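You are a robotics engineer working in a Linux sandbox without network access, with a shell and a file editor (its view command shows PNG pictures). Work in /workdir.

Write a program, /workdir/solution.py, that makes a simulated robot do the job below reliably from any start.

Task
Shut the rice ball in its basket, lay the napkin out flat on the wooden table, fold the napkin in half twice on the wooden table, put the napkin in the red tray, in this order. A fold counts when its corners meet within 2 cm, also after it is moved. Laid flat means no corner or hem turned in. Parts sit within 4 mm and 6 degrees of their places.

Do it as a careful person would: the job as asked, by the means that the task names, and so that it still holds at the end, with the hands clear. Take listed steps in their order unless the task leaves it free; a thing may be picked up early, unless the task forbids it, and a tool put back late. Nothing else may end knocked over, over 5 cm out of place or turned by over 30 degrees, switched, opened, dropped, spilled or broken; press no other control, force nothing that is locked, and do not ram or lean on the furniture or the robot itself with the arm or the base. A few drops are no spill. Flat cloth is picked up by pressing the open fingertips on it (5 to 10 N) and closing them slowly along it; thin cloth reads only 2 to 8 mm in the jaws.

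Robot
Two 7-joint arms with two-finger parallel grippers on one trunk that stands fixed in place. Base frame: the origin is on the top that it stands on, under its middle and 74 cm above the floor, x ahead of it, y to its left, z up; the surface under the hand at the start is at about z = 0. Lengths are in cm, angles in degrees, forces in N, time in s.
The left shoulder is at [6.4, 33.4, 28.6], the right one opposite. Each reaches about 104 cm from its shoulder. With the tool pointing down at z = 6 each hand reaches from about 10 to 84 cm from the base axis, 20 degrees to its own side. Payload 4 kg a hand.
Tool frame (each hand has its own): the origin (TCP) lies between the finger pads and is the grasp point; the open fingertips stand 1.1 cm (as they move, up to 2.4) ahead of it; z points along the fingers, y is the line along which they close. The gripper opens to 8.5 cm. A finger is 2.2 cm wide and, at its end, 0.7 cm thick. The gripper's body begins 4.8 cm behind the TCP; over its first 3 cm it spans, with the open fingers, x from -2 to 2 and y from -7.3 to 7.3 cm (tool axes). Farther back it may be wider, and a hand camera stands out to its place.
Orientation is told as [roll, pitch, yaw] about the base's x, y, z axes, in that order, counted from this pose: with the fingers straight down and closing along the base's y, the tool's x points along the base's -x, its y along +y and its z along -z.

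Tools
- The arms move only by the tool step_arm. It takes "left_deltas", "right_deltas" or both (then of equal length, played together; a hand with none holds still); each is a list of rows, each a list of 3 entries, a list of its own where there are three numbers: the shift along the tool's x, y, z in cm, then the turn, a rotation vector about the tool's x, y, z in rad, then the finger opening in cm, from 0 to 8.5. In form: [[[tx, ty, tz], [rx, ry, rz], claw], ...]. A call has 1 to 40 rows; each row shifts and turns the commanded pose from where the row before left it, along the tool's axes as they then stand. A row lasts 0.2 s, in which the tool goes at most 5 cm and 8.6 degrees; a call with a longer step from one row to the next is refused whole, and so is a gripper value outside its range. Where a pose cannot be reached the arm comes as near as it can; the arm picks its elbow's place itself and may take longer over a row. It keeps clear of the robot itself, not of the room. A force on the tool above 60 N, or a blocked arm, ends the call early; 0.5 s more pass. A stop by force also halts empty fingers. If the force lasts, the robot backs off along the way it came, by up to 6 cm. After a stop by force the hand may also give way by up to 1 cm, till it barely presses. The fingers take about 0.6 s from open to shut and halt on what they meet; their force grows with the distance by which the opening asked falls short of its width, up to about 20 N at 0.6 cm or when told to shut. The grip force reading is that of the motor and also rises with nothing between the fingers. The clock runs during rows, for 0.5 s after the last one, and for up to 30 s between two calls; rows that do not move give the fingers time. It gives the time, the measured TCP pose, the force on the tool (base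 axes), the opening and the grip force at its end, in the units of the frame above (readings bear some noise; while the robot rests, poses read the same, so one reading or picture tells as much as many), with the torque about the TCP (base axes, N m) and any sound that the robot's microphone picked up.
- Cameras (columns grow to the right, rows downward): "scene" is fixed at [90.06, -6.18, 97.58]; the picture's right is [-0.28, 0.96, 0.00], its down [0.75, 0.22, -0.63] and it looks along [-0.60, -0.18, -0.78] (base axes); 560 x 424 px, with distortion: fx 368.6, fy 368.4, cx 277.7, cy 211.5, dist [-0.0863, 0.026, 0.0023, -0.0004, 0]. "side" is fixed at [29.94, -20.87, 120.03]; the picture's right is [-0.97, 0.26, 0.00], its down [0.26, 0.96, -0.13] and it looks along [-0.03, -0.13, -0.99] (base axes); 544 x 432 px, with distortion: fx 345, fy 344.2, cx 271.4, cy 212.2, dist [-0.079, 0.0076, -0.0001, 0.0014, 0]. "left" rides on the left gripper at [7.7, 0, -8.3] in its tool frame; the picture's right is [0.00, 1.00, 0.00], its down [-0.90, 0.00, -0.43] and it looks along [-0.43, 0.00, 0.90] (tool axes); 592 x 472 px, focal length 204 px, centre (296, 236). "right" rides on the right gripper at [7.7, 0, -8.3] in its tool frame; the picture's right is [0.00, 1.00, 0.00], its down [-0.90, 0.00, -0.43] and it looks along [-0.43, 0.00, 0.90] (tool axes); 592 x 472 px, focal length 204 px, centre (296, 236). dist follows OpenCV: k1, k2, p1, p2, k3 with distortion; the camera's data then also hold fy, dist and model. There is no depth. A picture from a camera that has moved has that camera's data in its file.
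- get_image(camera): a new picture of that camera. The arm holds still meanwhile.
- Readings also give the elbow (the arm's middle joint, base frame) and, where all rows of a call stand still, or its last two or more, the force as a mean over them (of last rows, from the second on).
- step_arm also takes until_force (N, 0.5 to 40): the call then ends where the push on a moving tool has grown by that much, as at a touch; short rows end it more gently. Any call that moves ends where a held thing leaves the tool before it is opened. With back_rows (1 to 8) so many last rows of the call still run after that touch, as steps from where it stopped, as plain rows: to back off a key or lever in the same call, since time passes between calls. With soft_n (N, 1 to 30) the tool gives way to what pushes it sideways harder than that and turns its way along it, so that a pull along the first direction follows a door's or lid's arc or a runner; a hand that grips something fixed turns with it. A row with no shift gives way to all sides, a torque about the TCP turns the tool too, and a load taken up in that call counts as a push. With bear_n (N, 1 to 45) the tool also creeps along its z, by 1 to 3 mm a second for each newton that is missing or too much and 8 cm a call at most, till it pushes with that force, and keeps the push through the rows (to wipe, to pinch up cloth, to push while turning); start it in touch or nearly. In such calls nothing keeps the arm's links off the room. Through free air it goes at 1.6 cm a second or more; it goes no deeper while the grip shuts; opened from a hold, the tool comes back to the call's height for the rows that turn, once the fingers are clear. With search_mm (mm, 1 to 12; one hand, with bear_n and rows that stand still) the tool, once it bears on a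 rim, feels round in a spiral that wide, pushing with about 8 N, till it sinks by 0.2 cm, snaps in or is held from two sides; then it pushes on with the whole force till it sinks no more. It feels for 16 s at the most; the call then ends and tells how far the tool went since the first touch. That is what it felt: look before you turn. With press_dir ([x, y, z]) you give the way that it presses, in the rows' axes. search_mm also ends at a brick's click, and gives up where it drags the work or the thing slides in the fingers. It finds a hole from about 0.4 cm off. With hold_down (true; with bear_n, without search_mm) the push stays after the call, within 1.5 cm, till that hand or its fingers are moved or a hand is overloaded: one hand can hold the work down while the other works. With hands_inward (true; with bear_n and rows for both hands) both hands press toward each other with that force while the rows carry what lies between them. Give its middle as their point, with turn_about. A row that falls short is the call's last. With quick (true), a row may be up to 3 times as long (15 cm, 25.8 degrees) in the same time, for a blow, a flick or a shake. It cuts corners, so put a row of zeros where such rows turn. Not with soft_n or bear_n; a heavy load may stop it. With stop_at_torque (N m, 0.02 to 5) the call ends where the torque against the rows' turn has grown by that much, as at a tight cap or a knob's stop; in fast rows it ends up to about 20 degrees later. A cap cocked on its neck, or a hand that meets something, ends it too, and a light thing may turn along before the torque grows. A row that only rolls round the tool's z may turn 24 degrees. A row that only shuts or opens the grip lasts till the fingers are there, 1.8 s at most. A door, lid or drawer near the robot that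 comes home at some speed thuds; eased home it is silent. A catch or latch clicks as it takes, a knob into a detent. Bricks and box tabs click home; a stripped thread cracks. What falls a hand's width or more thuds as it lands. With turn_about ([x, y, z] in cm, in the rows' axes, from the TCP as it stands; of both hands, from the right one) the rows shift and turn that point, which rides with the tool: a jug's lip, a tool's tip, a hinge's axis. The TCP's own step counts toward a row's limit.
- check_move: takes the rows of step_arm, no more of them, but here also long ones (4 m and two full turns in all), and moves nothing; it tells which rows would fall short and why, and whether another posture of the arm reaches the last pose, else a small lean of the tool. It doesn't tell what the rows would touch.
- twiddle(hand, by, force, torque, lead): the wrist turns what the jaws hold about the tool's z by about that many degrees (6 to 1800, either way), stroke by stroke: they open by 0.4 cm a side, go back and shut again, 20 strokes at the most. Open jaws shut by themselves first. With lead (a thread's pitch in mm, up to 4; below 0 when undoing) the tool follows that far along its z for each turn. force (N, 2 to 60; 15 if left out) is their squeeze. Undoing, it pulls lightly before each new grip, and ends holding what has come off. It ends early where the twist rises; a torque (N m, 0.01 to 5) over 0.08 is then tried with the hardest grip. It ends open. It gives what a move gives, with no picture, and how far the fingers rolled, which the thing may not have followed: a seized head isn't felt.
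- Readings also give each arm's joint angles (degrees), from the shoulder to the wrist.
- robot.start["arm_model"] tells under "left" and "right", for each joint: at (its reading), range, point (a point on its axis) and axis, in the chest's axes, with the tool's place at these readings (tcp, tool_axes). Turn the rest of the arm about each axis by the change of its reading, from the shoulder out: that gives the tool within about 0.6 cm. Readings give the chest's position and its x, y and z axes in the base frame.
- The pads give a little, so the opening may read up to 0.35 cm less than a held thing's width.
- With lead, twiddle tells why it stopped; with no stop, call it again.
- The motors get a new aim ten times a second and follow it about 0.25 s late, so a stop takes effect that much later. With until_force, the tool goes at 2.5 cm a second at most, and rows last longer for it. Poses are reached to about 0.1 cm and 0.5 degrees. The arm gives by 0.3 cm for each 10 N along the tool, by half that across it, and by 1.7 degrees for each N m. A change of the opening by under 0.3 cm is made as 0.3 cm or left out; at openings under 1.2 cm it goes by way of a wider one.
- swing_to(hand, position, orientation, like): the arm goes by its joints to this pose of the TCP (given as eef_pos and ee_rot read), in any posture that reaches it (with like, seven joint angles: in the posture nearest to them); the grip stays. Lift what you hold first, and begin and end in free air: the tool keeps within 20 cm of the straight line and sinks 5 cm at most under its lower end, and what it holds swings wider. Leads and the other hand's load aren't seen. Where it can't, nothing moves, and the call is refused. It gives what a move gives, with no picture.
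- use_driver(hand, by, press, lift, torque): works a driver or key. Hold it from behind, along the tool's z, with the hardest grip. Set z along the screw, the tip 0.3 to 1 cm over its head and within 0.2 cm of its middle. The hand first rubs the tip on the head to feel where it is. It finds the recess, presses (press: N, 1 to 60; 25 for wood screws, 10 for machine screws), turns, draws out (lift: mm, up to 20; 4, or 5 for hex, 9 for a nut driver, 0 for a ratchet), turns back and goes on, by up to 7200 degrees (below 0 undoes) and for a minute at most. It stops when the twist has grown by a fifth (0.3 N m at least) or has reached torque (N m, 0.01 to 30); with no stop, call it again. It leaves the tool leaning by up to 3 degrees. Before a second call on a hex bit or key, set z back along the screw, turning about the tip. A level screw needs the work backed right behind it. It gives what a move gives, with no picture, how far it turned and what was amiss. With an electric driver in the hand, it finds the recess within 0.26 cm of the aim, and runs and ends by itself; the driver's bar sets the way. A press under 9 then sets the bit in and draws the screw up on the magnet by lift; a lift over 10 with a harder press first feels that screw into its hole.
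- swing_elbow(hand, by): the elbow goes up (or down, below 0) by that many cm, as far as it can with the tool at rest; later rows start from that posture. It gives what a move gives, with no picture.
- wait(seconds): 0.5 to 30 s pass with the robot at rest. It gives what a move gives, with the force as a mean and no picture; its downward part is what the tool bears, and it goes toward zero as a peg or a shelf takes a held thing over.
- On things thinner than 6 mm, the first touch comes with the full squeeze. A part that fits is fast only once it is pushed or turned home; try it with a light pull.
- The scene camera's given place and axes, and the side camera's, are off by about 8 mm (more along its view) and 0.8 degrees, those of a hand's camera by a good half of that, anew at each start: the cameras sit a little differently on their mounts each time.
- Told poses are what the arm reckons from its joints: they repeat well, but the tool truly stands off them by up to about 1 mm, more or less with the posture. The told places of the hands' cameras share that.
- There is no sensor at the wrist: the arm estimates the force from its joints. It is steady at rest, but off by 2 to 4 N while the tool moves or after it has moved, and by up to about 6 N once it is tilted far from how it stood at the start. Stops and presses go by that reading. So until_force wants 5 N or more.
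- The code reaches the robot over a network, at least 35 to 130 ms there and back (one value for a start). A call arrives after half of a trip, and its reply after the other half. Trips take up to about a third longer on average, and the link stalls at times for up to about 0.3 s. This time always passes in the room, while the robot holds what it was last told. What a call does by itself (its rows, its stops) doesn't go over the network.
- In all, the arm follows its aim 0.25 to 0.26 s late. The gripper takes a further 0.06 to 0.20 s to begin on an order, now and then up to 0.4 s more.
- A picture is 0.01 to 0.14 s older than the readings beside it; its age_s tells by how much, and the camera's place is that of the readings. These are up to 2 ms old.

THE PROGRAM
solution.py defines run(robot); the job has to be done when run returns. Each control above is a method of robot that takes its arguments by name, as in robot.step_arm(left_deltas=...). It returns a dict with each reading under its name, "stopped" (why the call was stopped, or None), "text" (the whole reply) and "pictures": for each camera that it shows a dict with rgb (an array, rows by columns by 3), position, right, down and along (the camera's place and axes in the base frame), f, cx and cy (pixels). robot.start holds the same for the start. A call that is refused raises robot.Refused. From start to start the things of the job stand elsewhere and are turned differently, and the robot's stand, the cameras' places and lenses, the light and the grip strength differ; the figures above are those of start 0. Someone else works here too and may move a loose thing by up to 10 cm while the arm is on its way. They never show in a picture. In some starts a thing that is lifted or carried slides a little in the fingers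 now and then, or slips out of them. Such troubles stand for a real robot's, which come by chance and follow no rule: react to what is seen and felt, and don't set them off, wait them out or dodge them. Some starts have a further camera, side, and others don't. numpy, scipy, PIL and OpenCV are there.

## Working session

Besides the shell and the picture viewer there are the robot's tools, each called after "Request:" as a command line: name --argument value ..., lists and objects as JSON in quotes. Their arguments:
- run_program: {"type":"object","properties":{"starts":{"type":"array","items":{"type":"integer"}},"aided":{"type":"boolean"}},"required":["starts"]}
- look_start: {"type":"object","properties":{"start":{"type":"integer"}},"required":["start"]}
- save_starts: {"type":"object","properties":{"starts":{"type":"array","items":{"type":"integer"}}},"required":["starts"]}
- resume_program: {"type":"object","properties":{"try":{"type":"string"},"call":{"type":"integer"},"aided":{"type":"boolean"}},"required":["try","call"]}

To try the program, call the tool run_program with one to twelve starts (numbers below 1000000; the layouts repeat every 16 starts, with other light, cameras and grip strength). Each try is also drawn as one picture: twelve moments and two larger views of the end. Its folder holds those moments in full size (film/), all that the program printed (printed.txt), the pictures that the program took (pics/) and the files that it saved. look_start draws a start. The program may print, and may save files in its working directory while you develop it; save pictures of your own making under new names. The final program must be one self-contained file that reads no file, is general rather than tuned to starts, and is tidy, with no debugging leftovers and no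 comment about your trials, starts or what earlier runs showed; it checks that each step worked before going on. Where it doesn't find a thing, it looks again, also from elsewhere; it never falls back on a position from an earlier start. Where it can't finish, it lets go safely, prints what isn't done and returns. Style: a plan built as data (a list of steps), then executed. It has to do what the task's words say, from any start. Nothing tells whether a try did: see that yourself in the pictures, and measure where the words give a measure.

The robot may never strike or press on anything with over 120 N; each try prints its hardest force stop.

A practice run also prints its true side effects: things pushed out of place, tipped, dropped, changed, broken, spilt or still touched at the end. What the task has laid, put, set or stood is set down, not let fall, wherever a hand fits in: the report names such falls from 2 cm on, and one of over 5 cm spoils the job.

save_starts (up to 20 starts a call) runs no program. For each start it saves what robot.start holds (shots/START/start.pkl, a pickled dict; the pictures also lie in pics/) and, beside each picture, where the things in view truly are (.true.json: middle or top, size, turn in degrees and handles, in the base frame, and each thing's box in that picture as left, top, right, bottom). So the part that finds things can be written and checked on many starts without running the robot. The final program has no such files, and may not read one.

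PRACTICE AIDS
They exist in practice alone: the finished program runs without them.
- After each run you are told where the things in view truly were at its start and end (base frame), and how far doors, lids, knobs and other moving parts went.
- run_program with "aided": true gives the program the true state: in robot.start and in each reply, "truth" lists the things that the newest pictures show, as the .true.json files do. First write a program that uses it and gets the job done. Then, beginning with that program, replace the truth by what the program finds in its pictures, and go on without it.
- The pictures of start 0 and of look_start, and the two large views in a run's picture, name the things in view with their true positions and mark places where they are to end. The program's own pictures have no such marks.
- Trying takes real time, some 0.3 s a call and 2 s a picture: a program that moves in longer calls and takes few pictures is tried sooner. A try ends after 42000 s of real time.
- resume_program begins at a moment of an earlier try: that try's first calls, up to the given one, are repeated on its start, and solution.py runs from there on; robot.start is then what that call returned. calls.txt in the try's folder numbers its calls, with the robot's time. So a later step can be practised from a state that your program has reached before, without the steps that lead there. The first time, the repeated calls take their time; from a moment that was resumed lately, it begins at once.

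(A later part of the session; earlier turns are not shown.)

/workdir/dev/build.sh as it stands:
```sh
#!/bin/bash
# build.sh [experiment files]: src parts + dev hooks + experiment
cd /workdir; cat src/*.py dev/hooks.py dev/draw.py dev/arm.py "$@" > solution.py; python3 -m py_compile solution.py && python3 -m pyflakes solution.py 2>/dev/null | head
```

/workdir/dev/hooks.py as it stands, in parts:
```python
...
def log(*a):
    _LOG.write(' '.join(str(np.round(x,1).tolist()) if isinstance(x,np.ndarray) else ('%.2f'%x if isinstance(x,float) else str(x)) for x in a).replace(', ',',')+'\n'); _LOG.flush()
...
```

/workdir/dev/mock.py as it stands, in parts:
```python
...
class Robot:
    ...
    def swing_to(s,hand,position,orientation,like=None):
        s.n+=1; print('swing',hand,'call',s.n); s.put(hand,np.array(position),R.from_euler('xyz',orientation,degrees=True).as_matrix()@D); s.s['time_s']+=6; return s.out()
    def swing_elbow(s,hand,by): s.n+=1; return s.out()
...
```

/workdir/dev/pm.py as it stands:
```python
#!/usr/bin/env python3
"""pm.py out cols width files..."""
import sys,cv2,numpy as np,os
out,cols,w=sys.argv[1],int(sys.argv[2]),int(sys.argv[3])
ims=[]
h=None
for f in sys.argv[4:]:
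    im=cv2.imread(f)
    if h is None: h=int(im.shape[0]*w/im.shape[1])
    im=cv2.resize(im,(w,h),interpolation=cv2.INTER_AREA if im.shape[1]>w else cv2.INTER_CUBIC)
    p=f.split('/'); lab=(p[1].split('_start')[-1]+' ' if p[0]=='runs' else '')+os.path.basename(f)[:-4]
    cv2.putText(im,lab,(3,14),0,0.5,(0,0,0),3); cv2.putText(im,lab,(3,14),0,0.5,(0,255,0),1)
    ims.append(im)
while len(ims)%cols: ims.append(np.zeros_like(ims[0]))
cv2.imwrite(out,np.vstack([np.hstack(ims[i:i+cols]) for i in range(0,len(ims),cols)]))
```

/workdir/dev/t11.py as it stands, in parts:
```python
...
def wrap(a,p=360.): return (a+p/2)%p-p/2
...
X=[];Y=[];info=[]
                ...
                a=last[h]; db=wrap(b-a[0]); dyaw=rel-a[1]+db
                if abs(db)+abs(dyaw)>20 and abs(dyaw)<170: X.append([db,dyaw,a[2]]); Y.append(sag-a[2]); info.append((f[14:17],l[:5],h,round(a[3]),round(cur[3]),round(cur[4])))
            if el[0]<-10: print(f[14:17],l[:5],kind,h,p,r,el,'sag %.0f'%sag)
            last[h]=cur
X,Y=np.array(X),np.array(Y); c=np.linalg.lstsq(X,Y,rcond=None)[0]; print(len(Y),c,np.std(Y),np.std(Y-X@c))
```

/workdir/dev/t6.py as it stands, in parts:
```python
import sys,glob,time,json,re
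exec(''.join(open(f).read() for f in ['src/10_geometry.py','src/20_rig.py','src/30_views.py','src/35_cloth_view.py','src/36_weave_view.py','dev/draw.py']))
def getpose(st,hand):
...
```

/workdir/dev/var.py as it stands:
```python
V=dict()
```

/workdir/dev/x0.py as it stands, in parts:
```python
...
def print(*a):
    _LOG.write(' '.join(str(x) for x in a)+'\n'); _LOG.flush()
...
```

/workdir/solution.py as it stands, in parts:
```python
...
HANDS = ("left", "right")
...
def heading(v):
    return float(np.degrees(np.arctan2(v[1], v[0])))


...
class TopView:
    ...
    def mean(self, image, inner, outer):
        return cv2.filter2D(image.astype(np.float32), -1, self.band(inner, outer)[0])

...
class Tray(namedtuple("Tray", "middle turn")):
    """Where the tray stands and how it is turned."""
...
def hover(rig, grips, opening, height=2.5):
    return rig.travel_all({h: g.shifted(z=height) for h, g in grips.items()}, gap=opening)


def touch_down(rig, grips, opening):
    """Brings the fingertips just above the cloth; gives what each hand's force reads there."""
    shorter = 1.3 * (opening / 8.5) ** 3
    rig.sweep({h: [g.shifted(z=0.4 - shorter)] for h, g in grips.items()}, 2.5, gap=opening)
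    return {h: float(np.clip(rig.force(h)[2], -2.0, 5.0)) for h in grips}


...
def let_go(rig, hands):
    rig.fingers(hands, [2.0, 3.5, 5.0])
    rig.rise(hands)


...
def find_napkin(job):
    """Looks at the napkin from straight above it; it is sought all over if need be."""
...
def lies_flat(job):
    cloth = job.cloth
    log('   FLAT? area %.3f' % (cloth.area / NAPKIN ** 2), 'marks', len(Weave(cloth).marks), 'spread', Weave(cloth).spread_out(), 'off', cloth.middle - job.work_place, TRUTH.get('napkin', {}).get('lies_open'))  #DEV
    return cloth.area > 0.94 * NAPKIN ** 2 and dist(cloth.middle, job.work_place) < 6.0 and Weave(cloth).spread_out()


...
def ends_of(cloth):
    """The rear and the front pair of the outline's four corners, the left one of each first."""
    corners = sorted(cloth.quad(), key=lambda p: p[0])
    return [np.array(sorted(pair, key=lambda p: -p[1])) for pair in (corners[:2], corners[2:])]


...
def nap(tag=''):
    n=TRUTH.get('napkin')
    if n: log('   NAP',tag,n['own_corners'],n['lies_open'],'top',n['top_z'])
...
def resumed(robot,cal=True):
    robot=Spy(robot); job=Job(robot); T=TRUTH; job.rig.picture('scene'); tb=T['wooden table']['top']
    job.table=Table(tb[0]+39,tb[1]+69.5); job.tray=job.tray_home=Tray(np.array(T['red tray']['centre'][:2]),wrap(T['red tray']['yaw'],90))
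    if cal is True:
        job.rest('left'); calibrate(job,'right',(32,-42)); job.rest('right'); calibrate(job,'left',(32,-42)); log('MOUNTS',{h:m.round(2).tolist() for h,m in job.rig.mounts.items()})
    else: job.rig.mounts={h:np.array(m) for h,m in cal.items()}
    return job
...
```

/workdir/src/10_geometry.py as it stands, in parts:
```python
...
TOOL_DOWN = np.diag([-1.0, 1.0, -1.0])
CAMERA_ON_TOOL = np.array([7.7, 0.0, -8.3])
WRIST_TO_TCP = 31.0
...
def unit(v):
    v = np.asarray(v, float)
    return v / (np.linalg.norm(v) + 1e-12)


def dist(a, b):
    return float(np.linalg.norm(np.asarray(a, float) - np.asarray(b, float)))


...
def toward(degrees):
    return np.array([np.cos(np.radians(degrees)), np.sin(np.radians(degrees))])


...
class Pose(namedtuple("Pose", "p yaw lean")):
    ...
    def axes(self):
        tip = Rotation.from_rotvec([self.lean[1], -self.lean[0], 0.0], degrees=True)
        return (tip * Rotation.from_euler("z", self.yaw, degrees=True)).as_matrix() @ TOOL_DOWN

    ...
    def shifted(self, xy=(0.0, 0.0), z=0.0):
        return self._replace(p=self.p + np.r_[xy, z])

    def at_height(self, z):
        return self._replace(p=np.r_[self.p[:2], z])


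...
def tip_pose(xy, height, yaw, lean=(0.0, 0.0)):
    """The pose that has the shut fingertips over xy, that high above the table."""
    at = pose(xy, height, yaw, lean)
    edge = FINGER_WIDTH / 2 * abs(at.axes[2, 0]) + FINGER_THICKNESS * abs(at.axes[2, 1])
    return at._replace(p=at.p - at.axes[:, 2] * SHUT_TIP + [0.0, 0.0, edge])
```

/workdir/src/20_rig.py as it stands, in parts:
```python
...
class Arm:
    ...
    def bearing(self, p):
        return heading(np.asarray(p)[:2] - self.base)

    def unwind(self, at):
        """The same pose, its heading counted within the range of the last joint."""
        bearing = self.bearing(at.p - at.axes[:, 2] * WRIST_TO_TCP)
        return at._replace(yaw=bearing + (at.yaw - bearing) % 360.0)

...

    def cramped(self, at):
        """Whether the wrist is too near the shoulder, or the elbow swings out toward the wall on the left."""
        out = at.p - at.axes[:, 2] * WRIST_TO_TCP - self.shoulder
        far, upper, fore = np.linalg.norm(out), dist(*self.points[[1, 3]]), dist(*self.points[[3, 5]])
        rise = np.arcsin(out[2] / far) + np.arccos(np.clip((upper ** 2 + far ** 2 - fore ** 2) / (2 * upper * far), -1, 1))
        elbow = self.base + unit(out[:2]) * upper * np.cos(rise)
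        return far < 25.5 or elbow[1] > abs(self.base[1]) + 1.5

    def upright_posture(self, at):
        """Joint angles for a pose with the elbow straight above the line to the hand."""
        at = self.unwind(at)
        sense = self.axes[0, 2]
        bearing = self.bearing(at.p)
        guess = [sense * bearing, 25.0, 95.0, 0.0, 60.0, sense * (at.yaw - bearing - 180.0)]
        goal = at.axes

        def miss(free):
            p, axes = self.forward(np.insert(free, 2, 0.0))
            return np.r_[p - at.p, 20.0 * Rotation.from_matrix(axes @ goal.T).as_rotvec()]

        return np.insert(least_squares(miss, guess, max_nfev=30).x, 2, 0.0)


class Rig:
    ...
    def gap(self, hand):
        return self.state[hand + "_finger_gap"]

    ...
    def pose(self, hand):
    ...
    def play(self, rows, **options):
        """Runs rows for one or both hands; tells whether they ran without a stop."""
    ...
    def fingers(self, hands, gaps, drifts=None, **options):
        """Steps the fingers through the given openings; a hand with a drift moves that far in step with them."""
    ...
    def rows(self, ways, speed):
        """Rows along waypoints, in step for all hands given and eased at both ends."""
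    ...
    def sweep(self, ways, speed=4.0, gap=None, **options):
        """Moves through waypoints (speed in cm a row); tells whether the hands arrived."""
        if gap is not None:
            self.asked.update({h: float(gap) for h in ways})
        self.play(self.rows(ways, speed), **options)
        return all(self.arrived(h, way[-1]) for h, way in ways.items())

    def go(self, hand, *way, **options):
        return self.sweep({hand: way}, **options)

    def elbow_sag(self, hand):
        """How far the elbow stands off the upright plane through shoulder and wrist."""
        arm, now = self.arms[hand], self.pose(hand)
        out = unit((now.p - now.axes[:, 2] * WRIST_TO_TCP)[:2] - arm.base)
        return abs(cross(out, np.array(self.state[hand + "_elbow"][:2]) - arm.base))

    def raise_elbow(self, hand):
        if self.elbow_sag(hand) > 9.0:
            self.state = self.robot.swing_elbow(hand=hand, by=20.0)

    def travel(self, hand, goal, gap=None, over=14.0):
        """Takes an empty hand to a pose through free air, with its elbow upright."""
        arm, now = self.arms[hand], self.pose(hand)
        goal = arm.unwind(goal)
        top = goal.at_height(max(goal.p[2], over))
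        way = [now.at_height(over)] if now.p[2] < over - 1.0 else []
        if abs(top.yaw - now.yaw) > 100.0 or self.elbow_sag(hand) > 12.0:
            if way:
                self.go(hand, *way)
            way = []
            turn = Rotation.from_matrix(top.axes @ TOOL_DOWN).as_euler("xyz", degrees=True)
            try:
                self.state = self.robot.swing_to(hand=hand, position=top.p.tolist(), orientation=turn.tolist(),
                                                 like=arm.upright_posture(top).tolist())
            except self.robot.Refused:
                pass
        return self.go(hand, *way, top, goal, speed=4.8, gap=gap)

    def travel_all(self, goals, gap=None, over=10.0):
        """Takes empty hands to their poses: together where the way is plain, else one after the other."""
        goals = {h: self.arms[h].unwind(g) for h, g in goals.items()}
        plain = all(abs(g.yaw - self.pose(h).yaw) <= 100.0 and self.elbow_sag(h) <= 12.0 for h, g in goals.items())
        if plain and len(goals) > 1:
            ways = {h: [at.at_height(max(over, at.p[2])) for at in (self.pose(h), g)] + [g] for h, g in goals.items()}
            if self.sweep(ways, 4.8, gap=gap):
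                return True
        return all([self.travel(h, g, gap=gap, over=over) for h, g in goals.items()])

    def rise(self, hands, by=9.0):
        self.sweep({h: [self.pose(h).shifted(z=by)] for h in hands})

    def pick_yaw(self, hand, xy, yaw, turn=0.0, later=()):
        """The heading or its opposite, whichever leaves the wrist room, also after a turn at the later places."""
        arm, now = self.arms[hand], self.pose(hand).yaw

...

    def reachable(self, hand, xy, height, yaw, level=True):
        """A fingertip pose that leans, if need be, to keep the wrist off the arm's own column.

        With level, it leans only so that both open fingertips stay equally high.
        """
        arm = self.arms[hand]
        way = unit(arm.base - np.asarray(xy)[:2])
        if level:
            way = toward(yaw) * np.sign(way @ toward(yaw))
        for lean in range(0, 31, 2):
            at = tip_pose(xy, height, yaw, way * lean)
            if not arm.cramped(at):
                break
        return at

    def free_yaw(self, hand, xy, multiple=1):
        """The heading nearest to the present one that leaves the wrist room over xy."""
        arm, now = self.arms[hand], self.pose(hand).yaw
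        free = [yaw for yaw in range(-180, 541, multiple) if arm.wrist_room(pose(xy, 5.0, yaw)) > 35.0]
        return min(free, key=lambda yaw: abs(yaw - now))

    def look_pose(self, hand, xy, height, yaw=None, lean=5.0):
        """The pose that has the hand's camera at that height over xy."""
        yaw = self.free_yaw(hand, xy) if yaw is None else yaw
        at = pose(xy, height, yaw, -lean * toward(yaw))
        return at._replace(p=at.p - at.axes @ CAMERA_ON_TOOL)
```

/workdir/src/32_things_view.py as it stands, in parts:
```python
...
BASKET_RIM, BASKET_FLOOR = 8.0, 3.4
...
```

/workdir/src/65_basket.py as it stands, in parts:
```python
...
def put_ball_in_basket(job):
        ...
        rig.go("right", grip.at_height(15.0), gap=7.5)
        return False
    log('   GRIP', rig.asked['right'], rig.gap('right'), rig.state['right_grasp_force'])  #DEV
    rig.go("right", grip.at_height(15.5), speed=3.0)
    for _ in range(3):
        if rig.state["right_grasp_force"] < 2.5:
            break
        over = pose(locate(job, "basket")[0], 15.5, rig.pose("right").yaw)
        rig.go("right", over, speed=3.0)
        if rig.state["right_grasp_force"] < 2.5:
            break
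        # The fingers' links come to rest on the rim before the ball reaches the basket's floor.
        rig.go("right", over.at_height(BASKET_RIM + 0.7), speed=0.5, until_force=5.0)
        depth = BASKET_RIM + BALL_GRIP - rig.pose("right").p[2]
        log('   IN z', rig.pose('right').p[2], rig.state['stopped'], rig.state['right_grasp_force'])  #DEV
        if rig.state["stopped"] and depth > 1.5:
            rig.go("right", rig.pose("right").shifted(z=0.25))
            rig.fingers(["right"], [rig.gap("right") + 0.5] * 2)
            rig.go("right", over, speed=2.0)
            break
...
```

```bash
cd /workdir && cat >> dev/t11.py <<'EOF'
import matplotlib; matplotlib.use('Agg'); import matplotlib.pyplot as plt
EOF
sed -i '$d' dev/t11.py; cat > dev/t12.py <<'EOF'
exec(open('dev/t11.py').read().replace("X.append([db,dyaw,a[2]]); Y.append(sag-a[2])","X.append([db,dyaw-db,a[2],rel-180,a[1]-180]); Y.append(sag)").replace("if el[0]<-10: print","if 0: print"))
for cols in ([1,2],[0,1,2],[0,1,2,3]):
    c=np.linalg.lstsq(X[:,cols],Y,rcond=None)[0]; print(cols,c.round(3),np.std(Y-X[:,cols]@c))
for i in np.argsort(-abs(Y))[:45]: print(info[i],'db %.0f drel %.0f sag0 %.0f rel %.0f'%tuple(X[i,:4]),'sag %.0f'%Y[i])
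print()
k=np.flatnonzero(abs(X[:,1])>60)
for i in k[np.argsort(abs(Y[k]))][:14]: print(info[i],'db %.0f drel %.0f sag0 %.0f rel %.0f'%tuple(X[i,:4]),'sag %.0f'%Y[i])
EOF
python3 dev/t12.py
```

```text
520 [-0.030368   -0.0216441   0.1730917  -0.02108208  0.00056202] 4.858238080218166 4.511491281443216
[1, 2] [-0.015  0.193] 4.727786724357409
[0, 1, 2] [-0.033 -0.034  0.231] 4.618966913699896
[0, 1, 2, 3] [-0.03  -0.022  0.173 -0.021] 4.511491281443216
('108', '#72 t', 'R', 37, 41, 27) db -136 drel 136 sag0 -2 rel 83 sag -25
('111', '#90 t', 'R', 27, 20, 32) db 51 drel -67 sag0 -8 rel -61 sag 24
('109', '#75 t', 'R', 35, 39, 11) db -22 drel 104 sag0 -10 rel 85 sag -22
('106', '#165 ', 'R', 47, 15, 38) db 48 drel -47 sag0 -8 rel 72 sag 21
('102', '#104 ', 'R', 46, 14, 38) db 27 drel -69 sag0 -9 rel -109 sag 20
('104', '#103 ', 'R', 45, 18, 38) db 28 drel -72 sag0 -12 rel -115 sag 19
('106', '#111 ', 'R', 49, 14, 38) db 49 drel -38 sag0 -3 rel -107 sag 17
('107', '#104 ', 'R', 41, 13, 38) db 42 drel -95 sag0 -3 rel -128 sag 17
('105', '#103 ', 'R', 48, 18, 38) db 29 drel -80 sag0 -10 rel -114 sag 16
('110', '#120 ', 'R', 26, 21, 32) db 56 drel -46 sag0 -6 rel -41 sag 16
('110', '#168 ', 'R', 26, 22, 32) db 57 drel -30 sag0 -6 rel -25 sag 15
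('108', '#82 t', 'R', 48, 26, 10) db -63 drel 63 sag0 -8 rel 5 sag -14
('108', '#92 t', 'R', 26, 46, 32) db 21 drel -14 sag0 -14 rel -8 sag -14
('109', '#106 ', 'R', 21, 47, 4) db -29 drel 28 sag0 -6 rel -18 sag 14
('103', '#88 t', 'R', 35, 36, 8) db -1 drel -31 sag0 3 rel -40 sag 14
('100', '#77 t', 'R', 36, 37, 8) db -7 drel -11 sag0 6 rel -30 sag 14
('109', '#94 t', 'R', 48, 27, 11) db -63 drel 63 sag0 -8 rel 6 sag -13
('101', '#124 ', 'L', 31, 51, 12) db -15 drel 95 sag0 -3 rel 62 sag -13
('106', '#89 t', 'R', 27, 19, 32) db 55 drel -52 sag0 -3 rel -40 sag 13
('104', '#96 t', 'R', 34, 45, 12) db -9 drel 21 sag0 -3 rel -40 sag -12
('101', '#109 ', 'R', 38, 50, 12) db -12 drel 69 sag0 -4 rel 121 sag -11
('101', '#87 t', 'R', 27, 21, 32) db 52 drel -34 sag0 -2 rel -28 sag 11
('105', '#88 t', 'R', 26, 48, 32) db 26 drel -20 sag0 -10 rel -15 sag -11
('100', '#132 ', 'L', 31, 50, 12) db -11 drel 99 sag0 -2 rel 67 sag -10
('101', '#109 ', 'L', 31, 54, 12) db -64 drel 161 sag0 -1 rel 127 sag -10
('109', '#73 t', 'R', 47, 35, 27) db -122 drel 122 sag0 -1 rel -19 sag -10
('108', '#113 ', 'R', 31, 46, 8) db -16 drel 67 sag0 1 rel 4 sag -10
('102', '#97 t', 'R', 29, 47, 12) db -3 drel -16 sag0 3 rel -38 sag -10
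('101', '#132 ', 'R', 48, 18, 38) db 49 drel -46 sag0 -1 rel -113 sag 10
('105', '#78 t', 'R', 48, 26, 10) db -63 drel 62 sag0 -8 rel 4 sag -10
('100', '#140 ', 'R', 50, 18, 38) db 49 drel -50 sag0 -1 rel 68 sag 9
('107', '#71 t', 'R', 40, 39, 27) db -133 drel 133 sag0 -5 rel -10 sag 9
('108', '#138 ', 'R', 48, 19, 38) db 27 drel -84 sag0 -5 rel -115 sag 9
('106', '#77 t', 'R', 52, 45, 47) db 145 drel -145 sag0 3 rel -55 sag -9
('105', '#67 t', 'R', 44, 23, 34) db 38 drel -38 sag0 -4 rel 10 sag 9
('102', '#90 t', 'R', 27, 46, 32) db 28 drel -11 sag0 -6 rel 3 sag -9
('110', '#90 t', 'R', 26, 48, 32) db 27 drel -34 sag0 -6 rel -28 sag -9
('107', '#181 ', 'R', 46, 59, 3) db -21 drel 21 sag0 7 rel -91 sag 9
('104', '#89 t', 'R', 26, 47, 32) db 25 drel -38 sag0 -7 rel -32 sag -8
('110', '#113 ', 'L', 40, 52, 12) db -5 drel -53 sag0 4 rel -94 sag 8
('110', '#123 ', 'R', 20, 47, 4) db -28 drel 27 sag0 11 rel -8 sag -8
('108', '#81 t', 'R', 40, 48, 47) db 138 drel -28 sag0 -1 rel -57 sag -8
('109', '#173 ', 'R', 50, 18, 38) db 46 drel -52 sag0 -0 rel -114 sag 8
('111', '#80 t', 'R', 49, 27, 10) db -62 drel 62 sag0 -7 rel 6 sag -8
('107', '#171 ', 'R', 31, 41, 12) db 25 drel -70 sag0 2 rel -65 sag 8

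('110', '#168 ', 'L', 60, 27, 33) db -8 drel 79 sag0 9 rel -30 sag -0
('105', '#111 ', 'L', 31, 24, 13) db -46 drel 137 sag0 1 rel 13 sag -0
('104', '#111 ', 'L', 31, 24, 12) db -41 drel 128 sag0 1 rel 4 sag -0
('106', '#9 t=', 'L', 30, 31, 37) db -14 drel 104 sag0 -2 rel 30 sag 0
('109', '#9 t=', 'L', 30, 31, 37) db -14 drel 104 sag0 -1 rel 30 sag 0
('102', '#176 ', 'R', 45, 27, 10) db -68 drel 68 sag0 -3 rel 14 sag 0
('108', '#21 t', 'R', 38, 42, 15) db -9 drel 94 sag0 4 rel 35 sag -0
('107', '#112 ', 'R', 32, 43, 12) db 22 drel -68 sag0 1 rel -125 sag 0
('107', '#120 ', 'R', 43, 49, 38) db -62 drel 152 sag0 -0 rel 30 sag -0
('105', '#69 t', 'R', 23, 41, 27) db -74 drel 74 sag0 9 rel 84 sag 0
('110', '#65 t', 'R', 34, 29, 34) db 20 drel -65 sag0 -2 rel -97 sag -0
('111', '#65 t', 'R', 41, 30, 34) db 23 drel -63 sag0 -3 rel -96 sag 0
('100', '#115 ', 'L', 31, 25, 12) db -49 drel 141 sag0 1 rel 18 sag -0
('111', '#121 ', 'L', 40, 47, 12) db -10 drel 66 sag0 4 rel 24 sag 0
```

```bash
cd /workdir
python3 - <<'EOF'
import re
p='src/20_rig.py'; s=open(p).read()
old=s[s.index("    def cramped(self, at):"):s.index("    def upright_posture")]
new='''    def cramped(self, at):
        """Whether the wrist is too near the shoulder, or the elbow swings out toward the walls behind and on the left."""
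        out = at.p - at.axes[:, 2] * WRIST_TO_TCP - self.shoulder
        far, upper, fore = np.linalg.norm(out), dist(*self.points[[1, 3]]), dist(*self.points[[3, 5]])
        rise = np.arcsin(out[2] / far) + np.arccos(np.clip((upper ** 2 + far ** 2 - fore ** 2) / (2 * upper * far), -1, 1))
        reach = upper * np.cos(rise)
        return far < 25.5 or reach < -9.0 or self.base[1] + unit(out[:2])[1] * reach > abs(self.base[1]) + 1.5

'''
s=s.replace(old,new)
old=s[s.index("    def raise_elbow(self, hand):"):s.index("    def rise(self, hands")]
new='''    def raise_elbow(self, hand):
        if self.elbow_sag(hand) > 7.0:
            self.state = self.robot.swing_elbow(hand=hand, by=20.0)

    def plain_way(self, hand, goal):
        """Whether the hand can go straight to the pose with no risk of the elbow drifting aside."""
        arm, now = self.arms[hand], self.pose(hand)
        swing = wrap(arm.bearing(goal.p) - arm.bearing(now.p))
        return abs(swing) < 60.0 and abs(goal.yaw - now.yaw - swing) < 100.0 and self.elbow_sag(hand) < 8.0

    def travel(self, hand, goal, gap=None, over=14.0):
        """Takes an empty hand to a pose through free air, with its elbow upright."""
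        arm, now = self.arms[hand], self.pose(hand)
        goal = arm.unwind(goal)
        top = goal.at_height(max(goal.p[2], over))
        way = [now.at_height(over)] if now.p[2] < over - 1.0 else []
        if not self.plain_way(hand, goal):
            if way:
                self.go(hand, *way)
            way = []
            turn = Rotation.from_matrix(top.axes @ TOOL_DOWN).as_euler("xyz", degrees=True)
            try:
                self.state = self.robot.swing_to(hand=hand, position=top.p.tolist(), orientation=turn.tolist(),
                                                 like=arm.upright_posture(top).tolist())
            except self.robot.Refused:
                self.raise_elbow(hand)
        return self.go(hand, *way, top, goal, speed=4.8, gap=gap)

    def travel_all(self, goals, gap=None, over=10.0):
        """Takes empty hands to their poses: together where the way is plain, else one after the other."""
        goals = {h: self.arms[h].unwind(g) for h, g in goals.items()}
        if len(goals) > 1 and all(self.plain_way(h, g) for h, g in goals.items()):
            ways = {h: [at.at_height(max(over, at.p[2])) for at in (self.pose(h), g)] + [g] for h, g in goals.items()}
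            if self.sweep(ways, 4.8, gap=gap):
                return True
        return all([self.travel(h, g, gap=gap, over=over) for h, g in goals.items()])

'''
s=s.replace(old,new)
old=s[s.index("    def reachable(self"):s.index("    def free_yaw")]
new='''    def reachable(self, hand, xy, height, yaw, level=True):
        """A fingertip pose that leans, if need be, to keep the wrist off the arm's own column.

        With level, it leans only so that both open fingertips stay equally high; else the fingers point backward.
        """
        arm = self.arms[hand]
        way = toward(yaw) * np.sign((arm.base - np.asarray(xy)[:2]) @ toward(yaw)) if level else toward(180.0)
        for lean in range(0, 31, 2):
            at = tip_pose(xy, height, yaw, way * lean)
            if not arm.cramped(at):
                break
        return at

'''
s=s.replace(old,new)
old=s[s.index("    def look_pose(self"):]
new='''    def look_pose(self, hand, xy, height, yaw=None, lean=5.0):
        """The pose that has the hand's camera at that height over xy, or as little beyond it as the arm needs."""
        arm, yaw = self.arms[hand], self.free_yaw(hand, xy) if yaw is None else yaw
        at = pose(xy, height, yaw, -lean * toward(yaw))
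        at = at._replace(p=at.p - at.axes @ CAMERA_ON_TOOL)
        while arm.cramped(at):
            at = at.shifted(unit(xy - arm.base + (5.0, 0.0)))
        return at
'''
s=s.replace(old,new)
open(p,'w').write(s)

p='src/65_basket.py'; s=open(p).read()
old=s[s.index("        # The fingers' links come"):s.index("        rig.go(\"right\", over, speed=3.0)\n    else:")]
new='''        # Any deeper, the rim would wedge the fingers together and crush the ball.
        lowest = BASKET_RIM + 1.9 + 0.5 * (rig.gap("right") - 5.2)
        rig.go("right", over.at_height(lowest), speed=0.5, until_force=5.0)
        log('   IN z', rig.pose('right').p[2], rig.state['stopped'], rig.state['right_grasp_force'])  #DEV
        if rig.pose("right").p[2] < lowest + 0.8:
            rig.fingers(["right"], [rig.gap("right") + 0.4] * 2)
            rig.go("right", over, speed=2.0)
            break
'''
s=s.replace(old,new)
open(p,'w').write(s)
EOF
for s in 100 103 105; do grep -E "CAL|NAP laid|TRAY" -B1 runs/042_start$s/log.txt | grep -E "CAL|^#.*step_ L.*R " | cut -c1-120 | head -7; done
```

```text
   CAL left [-2.0,3.0,10.0]
   CAL left [-3.0,3.0,10.0]
   CAL right [-1.0,-1.0,1.0]
   CAL right [-0.0,-1.0,1.0]
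#96 t=176.3 step_ L [21.1,17.5,3.9] [5,-6,90] g0.12/30 F[-2,-1,3] el[23,21,65] j7=25 R [21.2,-23.6,4.2] [5,-13,-168] g0.
#110 t=203.2 step_ L [52.6,13.0,2.6] [0,0,45] g0.12/29 F[-3,0,2] el[36,25,57] j7=100 R [52.8,-18.8,2.7] [0,0,135] g0.16/
#127 t=242.2 step_ L [19.7,12.3,2.9] [0,-2,136] g0.20/33 F[0,-2,2] el[17,15,65] j7=-2 R [20.0,-18.8,2.9] [0,-10,-135] g0
   CAL left [0.0,1.0,8.0]
   CAL left [0.0,2.0,8.0]
   CAL right [1.0,-4.0,-3.0]
   CAL right [1.0,-4.0,-3.0]
#107 t=177.5 step_ L [20.4,17.7,4.0] [5,-6,90] g0.17/39 F[0,1,0] el[22,21,65] j7=23 R [20.8,-23.8,4.1] [5,-15,-165] g0.2
#121 t=205.0 step_ L [52.1,13.7,2.9] [0,0,45] g0.12/40 F[0,-5,1] el[35,26,58] j7=101 R [52.0,-19.2,2.8] [0,0,136] g0.17/
#136 t=236.0 step_ L [19.3,13.1,2.8] [-1,-4,136] g0.20/40 F[0,-6,1] el[18,16,65] j7=-12 R [19.5,-19.2,3.0] [0,-12,-135] 
   CAL left [-1.0,3.0,7.0]
   CAL left [-1.0,3.0,8.0]
   CAL right [0.0,5.0,9.0]
   CAL right [0.0,5.0,9.0]
#91 t=149.3 step_ L [20.3,17.8,4.2] [6,-6,90] g0.16/32 F[1,0,1] el[22,21,66] j7=26 R [20.8,-24.0,4.1] [6,-12,-176] g0.20
#106 t=177.5 step_ L [52.3,13.6,2.7] [0,0,45] g0.16/32 F[1,-1,0] el[35,25,58] j7=102 R [52.3,-19.4,2.8] [0,0,135] g0.16/
#121 t=206.5 step_ L [19.6,13.3,2.6] [-1,-4,135] g0.20/32 F[2,-5,-1] el[18,15,65] j7=-5 R [19.8,-19.1,3.0] [0,-12,-135] 
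```

```bash
cd /workdir && python3 - <<'EOF'
p='src/20_rig.py'; s=open(p).read()
s=s.replace('''        while arm.cramped(at):
            at = at.shifted(unit(xy - arm.base + (5.0, 0.0)))
        return at
''','''        further = [at.shifted(step * unit(xy - arm.base + (5.0, 0.0))) for step in range(25)]
        return next((at for at in further if not arm.cramped(at)), further[0])
''')
open(p,'w').write(s)
EOF
cat dev/bv.sh dev/last.sh; cat > dev/e21.py <<'EOF'
def drag(job, ends, away, inset, aside, shift, spread, force=4.0):
    rig=job.rig; line=unit(ends['right']-ends['left']); spots={}; 
    for h,side in zip(HANDS,(1,-1)):
        p=ends[h]-away*inset+line*side*aside
        spots[h]=rig.reachable(h,p,0.0,rig.pick_yaw(h,p,heading(away)))
    hover(rig, spots, 2.0)
    f = force + float(np.mean(list(touch_down(rig, spots, 2.0).values())))
    rig.fingers(spots, [2.0] * 3, bear_n=f)
    rig.play(rig.rows({h: [rig.pose(h).shifted(away*shift-line*side*spread)] for h,side in zip(HANDS,(1,-1))}, 1.0), bear_n=f)
    rig.rise(spots, 6.0); nap('stroked')
def run(robot):
    job=resumed(robot,{'left':[-.25,.3,1.0],'right':[0,-.1,.1]}); rig=job.rig; nap('start')
    job.tray=Tray(np.array([37.5,32.5]),0.)
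    let_go(rig,HANDS); nap('let go'); job.places['napkin']=job.work_place
    find_napkin(job); lies_flat(job)
    for v in VAR:
        rear,front=ends_of(job.cloth)
        if v[0]=='back': drag(job,dict(zip(HANDS,rear)),np.array([-1.,0]),*v[1:])
        if v[0]=='front': drag(job,dict(zip(HANDS,front)),np.array([1.,0]),*v[1:])
        if v[0]=='right': drag(job,dict(zip(HANDS,[rear[1],front[1]])),np.array([0,-1.]),*v[1:])
        find_napkin(job); lies_flat(job)
EOF
dev/bv.sh dev/e21.py "[('back',2.5,4.0,5.0,0.7),('front',2.5,5.0,5.0,0.7)]"; tail -3 solution.py; cat dev/var.py
```

```text
#!/bin/bash
# bv.sh experiment "dict args"
cd /workdir; echo "V=dict($2)" > dev/var.py; dev/build.sh dev/var.py $1
#!/bin/bash
# last.sh n regex : matching lines of the last n tries
cd /workdir; for d in $(ls -d runs/* | tail -$1); do echo -n "${d#runs/}: "; grep -E "$2" $d/log.txt | sed -E 's/^ +//; s/array//g' | cut -c1-${3:-110} | tr '\n' '|'; echo; done
        if v[0]=='front': drag(job,dict(zip(HANDS,front)),np.array([1.,0]),*v[1:])
        if v[0]=='right': drag(job,dict(zip(HANDS,[rear[1],front[1]])),np.array([0,-1.]),*v[1:])
        find_napkin(job); lies_flat(job)
V=dict([('back',2.5,4.0,5.0,0.7),('front',2.5,5.0,5.0,0.7)])
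```

```bash
cd /workdir && sed -i "s/for v in VAR:/for v in V['v']:/" dev/e21.py && dev/bv.sh dev/e21.py "v=[('back',2.5,4.0,5.0,0.7),('front',2.5,5.0,5.0,0.7)]"
```

```text
(no output)
```

Request:
resume_program --try "042_start100" --call 110 --aided true

```text
start 100: the program ran to its end; ended at 242 s after 21 calls; force stops 0; side effects: rice tray was pushed out of place; picture: runs/043_start100/film.png
truly, at the start (base frame, cm): rice basket middle [45.1, -48.1, 4.0], turned -150.0 degrees; sticky rice ball middle [50.7, -67.6, 3.2], turned 161.0 degrees; woven lid middle [36.2, -75.2, 3.6], turned -65.0 degrees; napkin middle [14.9, -74.9, 1.8], its own corners [[19.9, -73.4, 0.1], [23.1, -81.4, 1.1], [11.8, -81.0, 0.1], [7.8, -62.1, 0.1]], 28% lying open; wooden table top [16.5, -22.5, 0.0], turned -90.0 degrees; rice tray top [36.0, -0.3, 0.4], turned 78.0 degrees; red tray middle [36.0, -0.3, 1.0], turned 78.0 degrees
truly, at the end (base frame, cm): rice basket middle [45.2, -47.9, 4.0], turned -151.0 degrees; sticky rice ball middle [45.3, -47.9, 5.6], turned 159.0 degrees; woven lid middle [45.2, -47.8, 7.6], turned -68.0 degrees; napkin middle [39.3, -3.5, 0.1], its own corners [[21.2, 12.5, 0.6], [56.3, 15.1, 0.1], [58.1, -20.0, 0.4], [22.7, -21.8, 0.3]], 98% lying open; wooden table top [16.5, -22.5, 0.0], turned -90.0 degrees; rice tray top [38.1, 32.6, 0.4], turned 90.0 degrees; red tray middle [38.1, 32.6, 1.0], turned 90.0 degrees
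```

```bash
cd /workdir; d=$(ls -d runs/* | tail -1); grep -E "NAP|FLAT" $d/log.txt | cut -c1-130; python3 dev/pm.py v/a.png 3 520 $d/v0*.png
```

```text
   NAP start [[17.7,12.4,0.7],[52.6,13.0,1.1],[53.3,-19.5,2.0],[19.5,-22.2,0.3]] 0.91 top 2.10
   NAP let go [[17.7,12.4,0.7],[52.7,13.4,0.3],[53.7,-19.6,1.8],[19.5,-22.2,0.2]] 0.93 top 1.80
   NAP v01 [[17.7,12.4,0.7],[52.7,13.4,0.3],[53.7,-19.6,1.8],[19.5,-22.2,0.2]] 0.93 top 1.80
   FLAT? area 0.967 marks 97 spread False off [-0.3,-1.3] 0.93
   NAP stroked [[16.2,12.5,0.6],[51.5,14.7,0.1],[53.3,-19.5,1.0],[18.1,-22.3,0.3]] 0.97 top 1.00
   NAP v02 [[16.2,12.5,0.6],[51.5,14.7,0.1],[53.3,-19.5,1.0],[18.1,-22.3,0.3]] 0.97 top 1.00
   FLAT? area 1.005 marks 100 spread True off [-0.6,-0.5] 0.97
   NAP stroked [[21.2,12.5,0.6],[56.3,15.1,0.1],[58.1,-20.0,0.4],[22.7,-21.8,0.3]] 0.98 top 0.70
   NAP v03 [[21.2,12.5,0.6],[56.3,15.1,0.1],[58.1,-20.0,0.4],[22.7,-21.8,0.3]] 0.98 top 0.70
   FLAT? area 0.984 marks 100 spread False off [3.9,-0.2] 0.98
```

View /workdir/v/a.png

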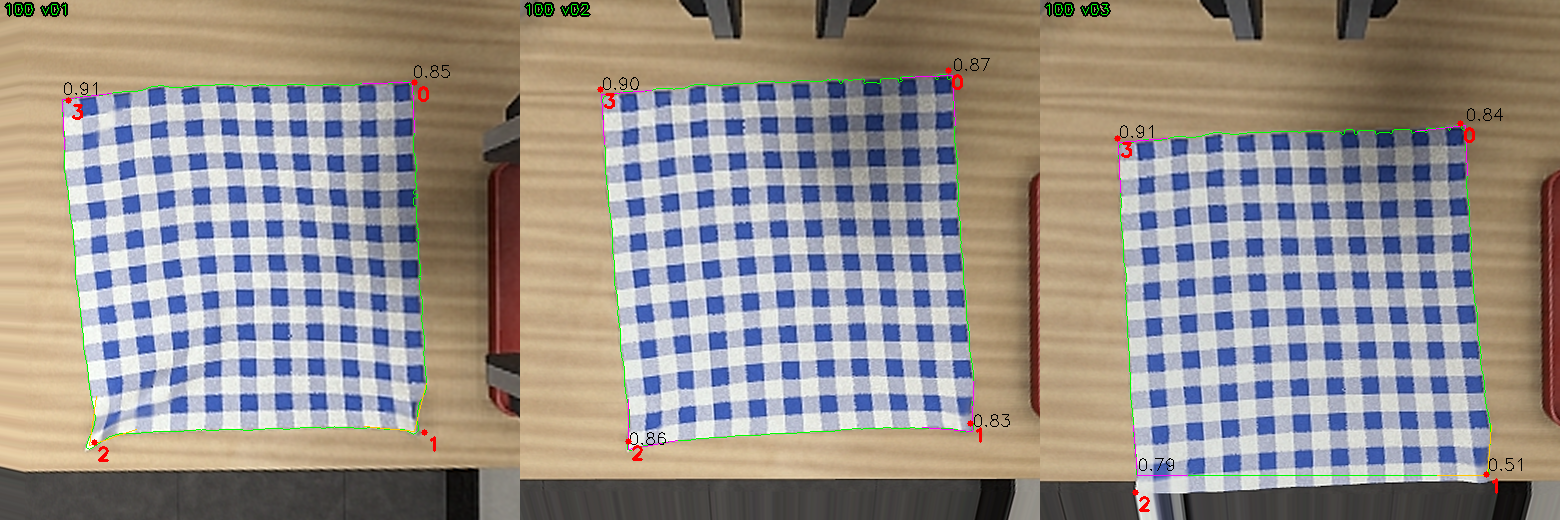

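```bash
cd /workdir && d=$(ls -d runs/* | tail -1); grep -E "^#" $d/log.txt | cut -c1-190
```

```text
#1 pic scene
#2 t=205.2 step_ L [52.6,13.0,2.6] [0,0,45] g5.00/0 F[-2,1,1] el[36,25,57] j7=100 R [52.8,-18.8,2.6] [0,0,135] g4.96/0 F[1,1,1] el[34,-22,58] j7=-51 
#3 t=206.8 step_ L [52.5,13.1,11.7] [0,0,45] g5.04/0 F[-2,-1,-1] el[32,27,61] j7=102 R [52.7,-18.8,11.7] [0,0,135] g4.96/0 F[0,0,-2] el[29,-23,63] j7=-53 
#4 t=209.4 step_ L [37.0,27.1,24.0] [0,0,45] g5.04/0 F[1,0,0] el[10,34,70] j7=122 R [35.5,4.0,34.0] [0,5,90] g4.96/0 F[2,-1,1] el[14,-16,66] j7=-135 
#5 pic right
#6 t=213.2 step_ L [20.5,7.8,4.8] [0,0,0] g2.00/0 F[-1,-1,1] el[21,19,65] j7=89 R [22.0,-18.6,5.1] [0,-8,180] g1.96/0 F[2,1,1] el[22,-23,66] j7=-23 
#7 t=214.3 step_ L [20.5,7.9,2.8] [0,0,0] g2.00/0 F[-1,0,0] el[22,17,64] j7=86 R [22.3,-18.7,2.9] [0,-8,180] g1.96/0 F[1,1,0] el[25,-22,65] j7=-22 
#8 t=215.5 step_ L [20.5,7.9,2.6] [0,0,0] g2.00/0 F[0,0,1] el[22,16,64] j7=85 R [22.2,-18.7,2.8] [0,-8,180] g1.96/0 F[3,2,2] el[25,-22,65] j7=-22 
#9 t=216.6 step_ L [18.9,8.1,2.5] [0,0,0] g2.04/0 F[2,0,3] el[20,16,64] j7=82 R [20.7,-18.8,2.7] [0,-8,180] g1.96/0 F[1,2,0] el[25,-22,65] j7=-23 !! right hand out of reach,approached as far
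#10 t=218.0 step_ L [18.8,8.2,8.5] [0,0,0] g2.00/0 F[-3,0,0] el[19,23,67] j7=91 R [20.7,-18.9,8.8] [0,-8,180] g1.96/0 F[1,0,0] el[17,-27,69] j7=-29 
#11 t=220.3 step_ L [36.8,27.0,24.0] [0,0,30] g2.00/0 F[-1,-1,0] el[10,34,70] j7=135 R [28.2,-4.2,34.0] [0,5,180] g1.96/0 F[2,0,0] el[9,-30,71] j7=-57 
#12 pic right
#13 t=229.4 swing L [49.8,9.9,10.0] [0,0,180] g2.00/0 F[-1,-1,2] el[29,21,62] j7=-27 
#14 t=230.7 step_ L [49.8,10.0,4.9] [0,0,180] g2.00/0 F[-1,-1,1] el[32,20,59] j7=-27 
#15 t=233.4 step_ R [51.4,-14.5,5.0] [0,0,-180] g1.96/0 F[2,1,1] el[33,-23,60] j7=-23 
#16 t=234.9 step_ L [49.8,10.0,2.9] [0,0,-180] g2.00/0 F[-2,0,3] el[32,20,58] j7=-27 R [51.3,-14.4,2.9] [0,0,180] g1.96/0 F[1,-2,2] el[34,-22,58] j7=-24 
#17 t=236.0 step_ L [49.8,10.0,2.5] [0,0,-180] g2.04/0 F[-1,0,5] el[33,19,58] j7=-27 R [51.4,-14.4,2.6] [0,0,180] g1.96/0 F[1,1,3] el[34,-22,58] j7=-24 
#18 t=238.2 step_ L [54.8,10.4,2.5] [0,0,-180] g2.04/0 F[-1,-4,7] el[35,20,56] j7=-24 R [56.4,-14.9,2.6] [0,0,180] g2.00/1 F[-1,3,5] el[36,-23,56] j7=-21 
#19 t=239.6 step_ L [54.8,10.6,8.2] [0,0,-180] g2.04/0 F[-1,0,-2] el[33,21,59] j7=-24 R [56.4,-15.1,8.3] [0,0,180] g1.96/0 F[2,-1,-2] el[34,-24,59] j7=-21 
#20 t=242.3 step_ L [37.0,27.1,24.0] [0,0,180] g2.00/0 F[0,-2,1] el[10,33,70] j7=-10 R [28.0,-3.5,34.1] [0,5,180] g1.96/0 F[2,0,1] el[9,-30,70] j7=-58 
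#21 pic right
```

```bash
cd /workdir; for s in 101 102 106 108; do echo "== $s"; awk '/STEP make_room/{f=1} f' runs/042_start$s/log.txt | grep -E "^   (Q|A|D|PINCH|CORNER|TIGHT|FLAT|NAP v|HEMS)" | sed -E 's/^ +//; s/NAP (v[0-9]+) .*\]\] ([0-9.]+) top.*/\1:\2/; s/stopped in row.*\[/stop [/; s/ bias.*//; s/marks.*//; s/HEMS (\[[^]]*\]).*/HEMS \1/' | tr '\n' '|' | sed 's/FLAT?/\n FLAT/g'; echo; done
```

```text
== 101
v01:0.34|v02:0.34|v03:0.34|Q [14.4,-70.8] blue 1|PINCH [0.21]|v04:0.35|A 0.32 (0,0) way 1|v05:0.35|CORNER left [44.3,-5.5] [-1.3,5.1]|PINCH [0.23]|TIGHT to 37.34 most 42.00 stop [0.23,0.21]|v06:0.43|D [(0.67,(0,0))]|v07:0.43|CORNER right [31.8,-5.4] [0.3,-0.5]|PINCH [0.16]|TIGHT to 33.09 most 33.20 None [0.23,0.16]|v08:0.76|
 FLAT area 0.796 |HEMS [4.4,4.8,8.4,4.7]|v09:0.76|CORNER left [19.1,-20.2] [5.4,0.4]|v10:0.76|CORNER right [52.7,-11.5] [2.4,0.7]|PINCH [0.21,0.65]|TIGHT to 32.71 most 33.20 None [0.21,0.68]|v11:0.94|
 FLAT area 0.966 |HEMS [3.2,8.4,3.8,4.6]|v12:0.94|CORNER left [52.9,11.6] None|v13:0.94|CORNER right [52.6,-20.6] [3.2,-1.2]|PINCH [0.13,0.16]|TIGHT to 33.11 most 33.20 None [0.13,0.16]|v14:0.95|
 FLAT area 0.979 |HEMS [0.5,4.9,8.2,6.9]|v15:0.95|CORNER left [17.9,13.9] [-2.3,-2.2]|v16:0.95|CORNER right [20.4,-22.0] [-0.5,-2.0]|PINCH [0.21,0.16]|TIGHT to 32.89 most 33.20 None [0.21,0.16]|v17:0.92|
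 FLAT area 0.948 |
== 102
v01:0.34|v02:0.34|v03:0.34|v04:0.34|Q [15.1,-78.5] blue 1|PINCH [0.2]|v05:0.28|A 0.46 (1,0) way -1|v06:0.28|CORNER left [42.6,-9.0] [2.5,3.1]|PINCH [0.2]|TIGHT to 37.00 most 42.00 stop [0.2,0.2]|v07:0.66|D [(0.69,(1,0))]|v08:0.66|CORNER right [46.1,-6.5] [-5.8,0.5]|PINCH [0.23]|TIGHT to 31.93 most 33.20 stop [0.2,0.23]|v09:0.75|
 FLAT area 0.778 |HEMS [8.5,6.1,8.7,8.3]|v10:0.75|CORNER left [28.9,14.1] [1.3,0.8]|v11:0.75|CORNER right [22.5,-20.5] [1.3,1.1]|PINCH [2.73,0.17]|TIGHT to 33.18 most 33.20 None [0.0,0.17]|v12:0.42|v13:0.42|
 FLAT area 0.432 |Q [54.9,-13.2] blue 0|PINCH [0.23]|v14:0.34|A 0.57 (1,1) way 1|v15:0.34|CORNER left [20.4,-8.7] [-5.7,5.9]|PINCH [0.23]|TIGHT to 40.65 most 42.00 stop [0.23,0.23]|v16:0.28|D [(np.float64(0.41),(1,1))]|v17:0.28|CORNER right [40.9,-8.3] None|PINCH [0.29]|TIGHT to 27.43 most 33.20 stop [0.23,0.29]|v18:0.40|v19:0.40|
 FLAT area 0.407 |Q [21.3,-13.6] blue 0|PINCH [0.32]|v20:0.21|v21:0.23|v22:0.23|
 FLAT area 0.244 |
== 106
v01:0.32|v02:0.32|v03:0.32|Q [6.5,-85.0] blue 0|PINCH [0.32]|v04:0.25|A 0.82 (1,1) way 1|v05:0.25|CORNER left [34.4,-9.3] [-0.5,-3.3]|PINCH [0.21]|TIGHT to 32.92 most 42.00 stop [0.21,0.29]|v06:0.66|D []|v07:0.71|v08:0.71|
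 FLAT area 0.737 |HEMS [3.9,1.5,8.4,2.9]|v09:0.71|CORNER left [53.0,11.1] [-7.8,1.9]|v10:0.71|CORNER right [55.2,-25.2] None|PINCH [0.15,0.21]|TIGHT to 33.18 most 33.20 None [0.15,0.21]|v11:0.73|
 FLAT area 0.765 |Q [52.7,-15.1] blue 1|PINCH [0.21]|v12:0.38|A None None way 1|v13:0.38|CORNER left [30.4,-8.8] None|PINCH [1.12]|TIGHT to 39.90 most 42.00 stop [0.8,0.21]|v14:0.48|D [(0.93,(0,0))]|v15:0.48|CORNER right [29.0,-9.7] [-0.5,1.0]|PINCH [0.21]|TIGHT to 33.04 most 33.20 None [0.76,0.21]|v16:0.94|
 FLAT area 0.974 |HEMS [0.8,8.4,8.2,8.3]|v17:0.94|CORNER left [52.3,11.8] [-2.9,-3.1]|v18:0.94|CORNER right [53.5,-24.0] [-2.2,-0.6]|PINCH [0.15,1.04]|TIGHT to 33.04 most 33.20 None [0.15,1.04]|v19:0.97|
 FLAT area 0.998 |
== 108
v01:0.31|v02:0.31|v03:0.31|v04:0.31|Q [13.1,-72.3] blue 1|PINCH [0.96]|v05:0.40|A 0.88 (1,0) way -1|v06:0.40|CORNER left [37.2,2.7] [0.0,-0.8]|PINCH [0.2]|TIGHT to 41.93 most 42.00 None [0.2,0.28]|v07:0.59|D [(0.91,(0,0))]|v08:0.59|CORNER right [45.8,-3.5] None|v09:0.60|v10:0.60|
 FLAT area 0.627 |HEMS [2.5,2.5,9.1,3.8]|v11:0.60|CORNER left [18.6,18.4] [-3.2,0.2]|v12:0.60|CORNER right [45.8,-3.6] None|v13:0.60|
 FLAT area 0.628 |Q [37.8,0.9] blue 0|PINCH [0.64]|v14:0.59|v15:0.59|v16:0.59|
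 FLAT area 0.620 |HEMS [2.0,9.0,3.0,2.7]|v17:0.59|CORNER left [21.2,18.0] [-4.6,2.4]|v18:0.59|CORNER right [44.9,-1.4] [-4.0,0.7]|PINCH [0.2,0.16]|TIGHT to 32.74 most 33.20 stop [0.2,0.16]|v19:0.94|
 FLAT area 0.974 |
```

```bash
cd /workdir && python3 dev/pm.py v/a.png 5 350 runs/042_start101/v{03,04,06,08,11}.png runs/042_start102/v{07,09,12,14,16}.png runs/042_start106/v{04,06,08,11,14}.png runs/042_start108/v{07,08,10,12,16}.png
```

```text
[ WARN:0@0.118] global loadsave.cpp:275 findDecoder imread_('runs/042_start108/v08.png'): can't open/read file: check file path/integrity
Traceback (most recent call last):
  File "/workdir/dev/pm.py", line 10, in <module>
    im=cv2.resize(im,(w,h),interpolation=cv2.INTER_AREA if im.shape[1]>w else cv2.INTER_CUBIC)
                                                           ^^^^^^^^
AttributeError: 'NoneType' object has no attribute 'shape'
```

View /workdir/v/a.png

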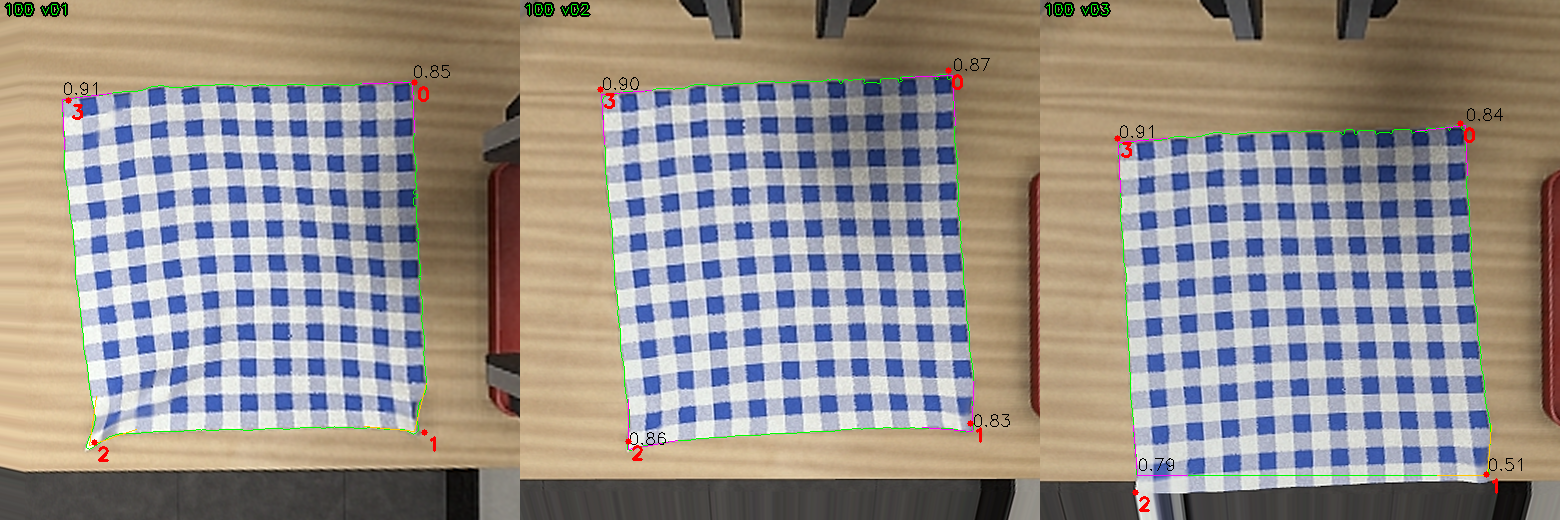

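```bash
cd /workdir && grep -B3 -E "NAP v08|NAP v12" runs/042_start108/log.txt | grep "^#" | cut -c1-170; n=$(grep -B1 "NAP v08" runs/042_start108/log.txt | head -1 | sed -E 's/#([0-9]+).*/\1/'); python3 dev/pm.py v/a.png 5 350 runs/042_start101/v{03,04,06,08,11}.png runs/042_start102/v{07,09,12,14,16}.png runs/042_start106/v{04,06,08,11,14}.png runs/042_start108/v{07,10}.png runs/042_start108/p$(printf %03d $n)_right.png runs/042_start108/v{16,19}.png
```

```text
#100 t=190.3 step_ R [44.5,-3.6,12.3] [0,0,-176] g6.00/0 F[-1,-1,1] el[30,-24,62] j7=-49 
#101 pic right
#110 pic right
```

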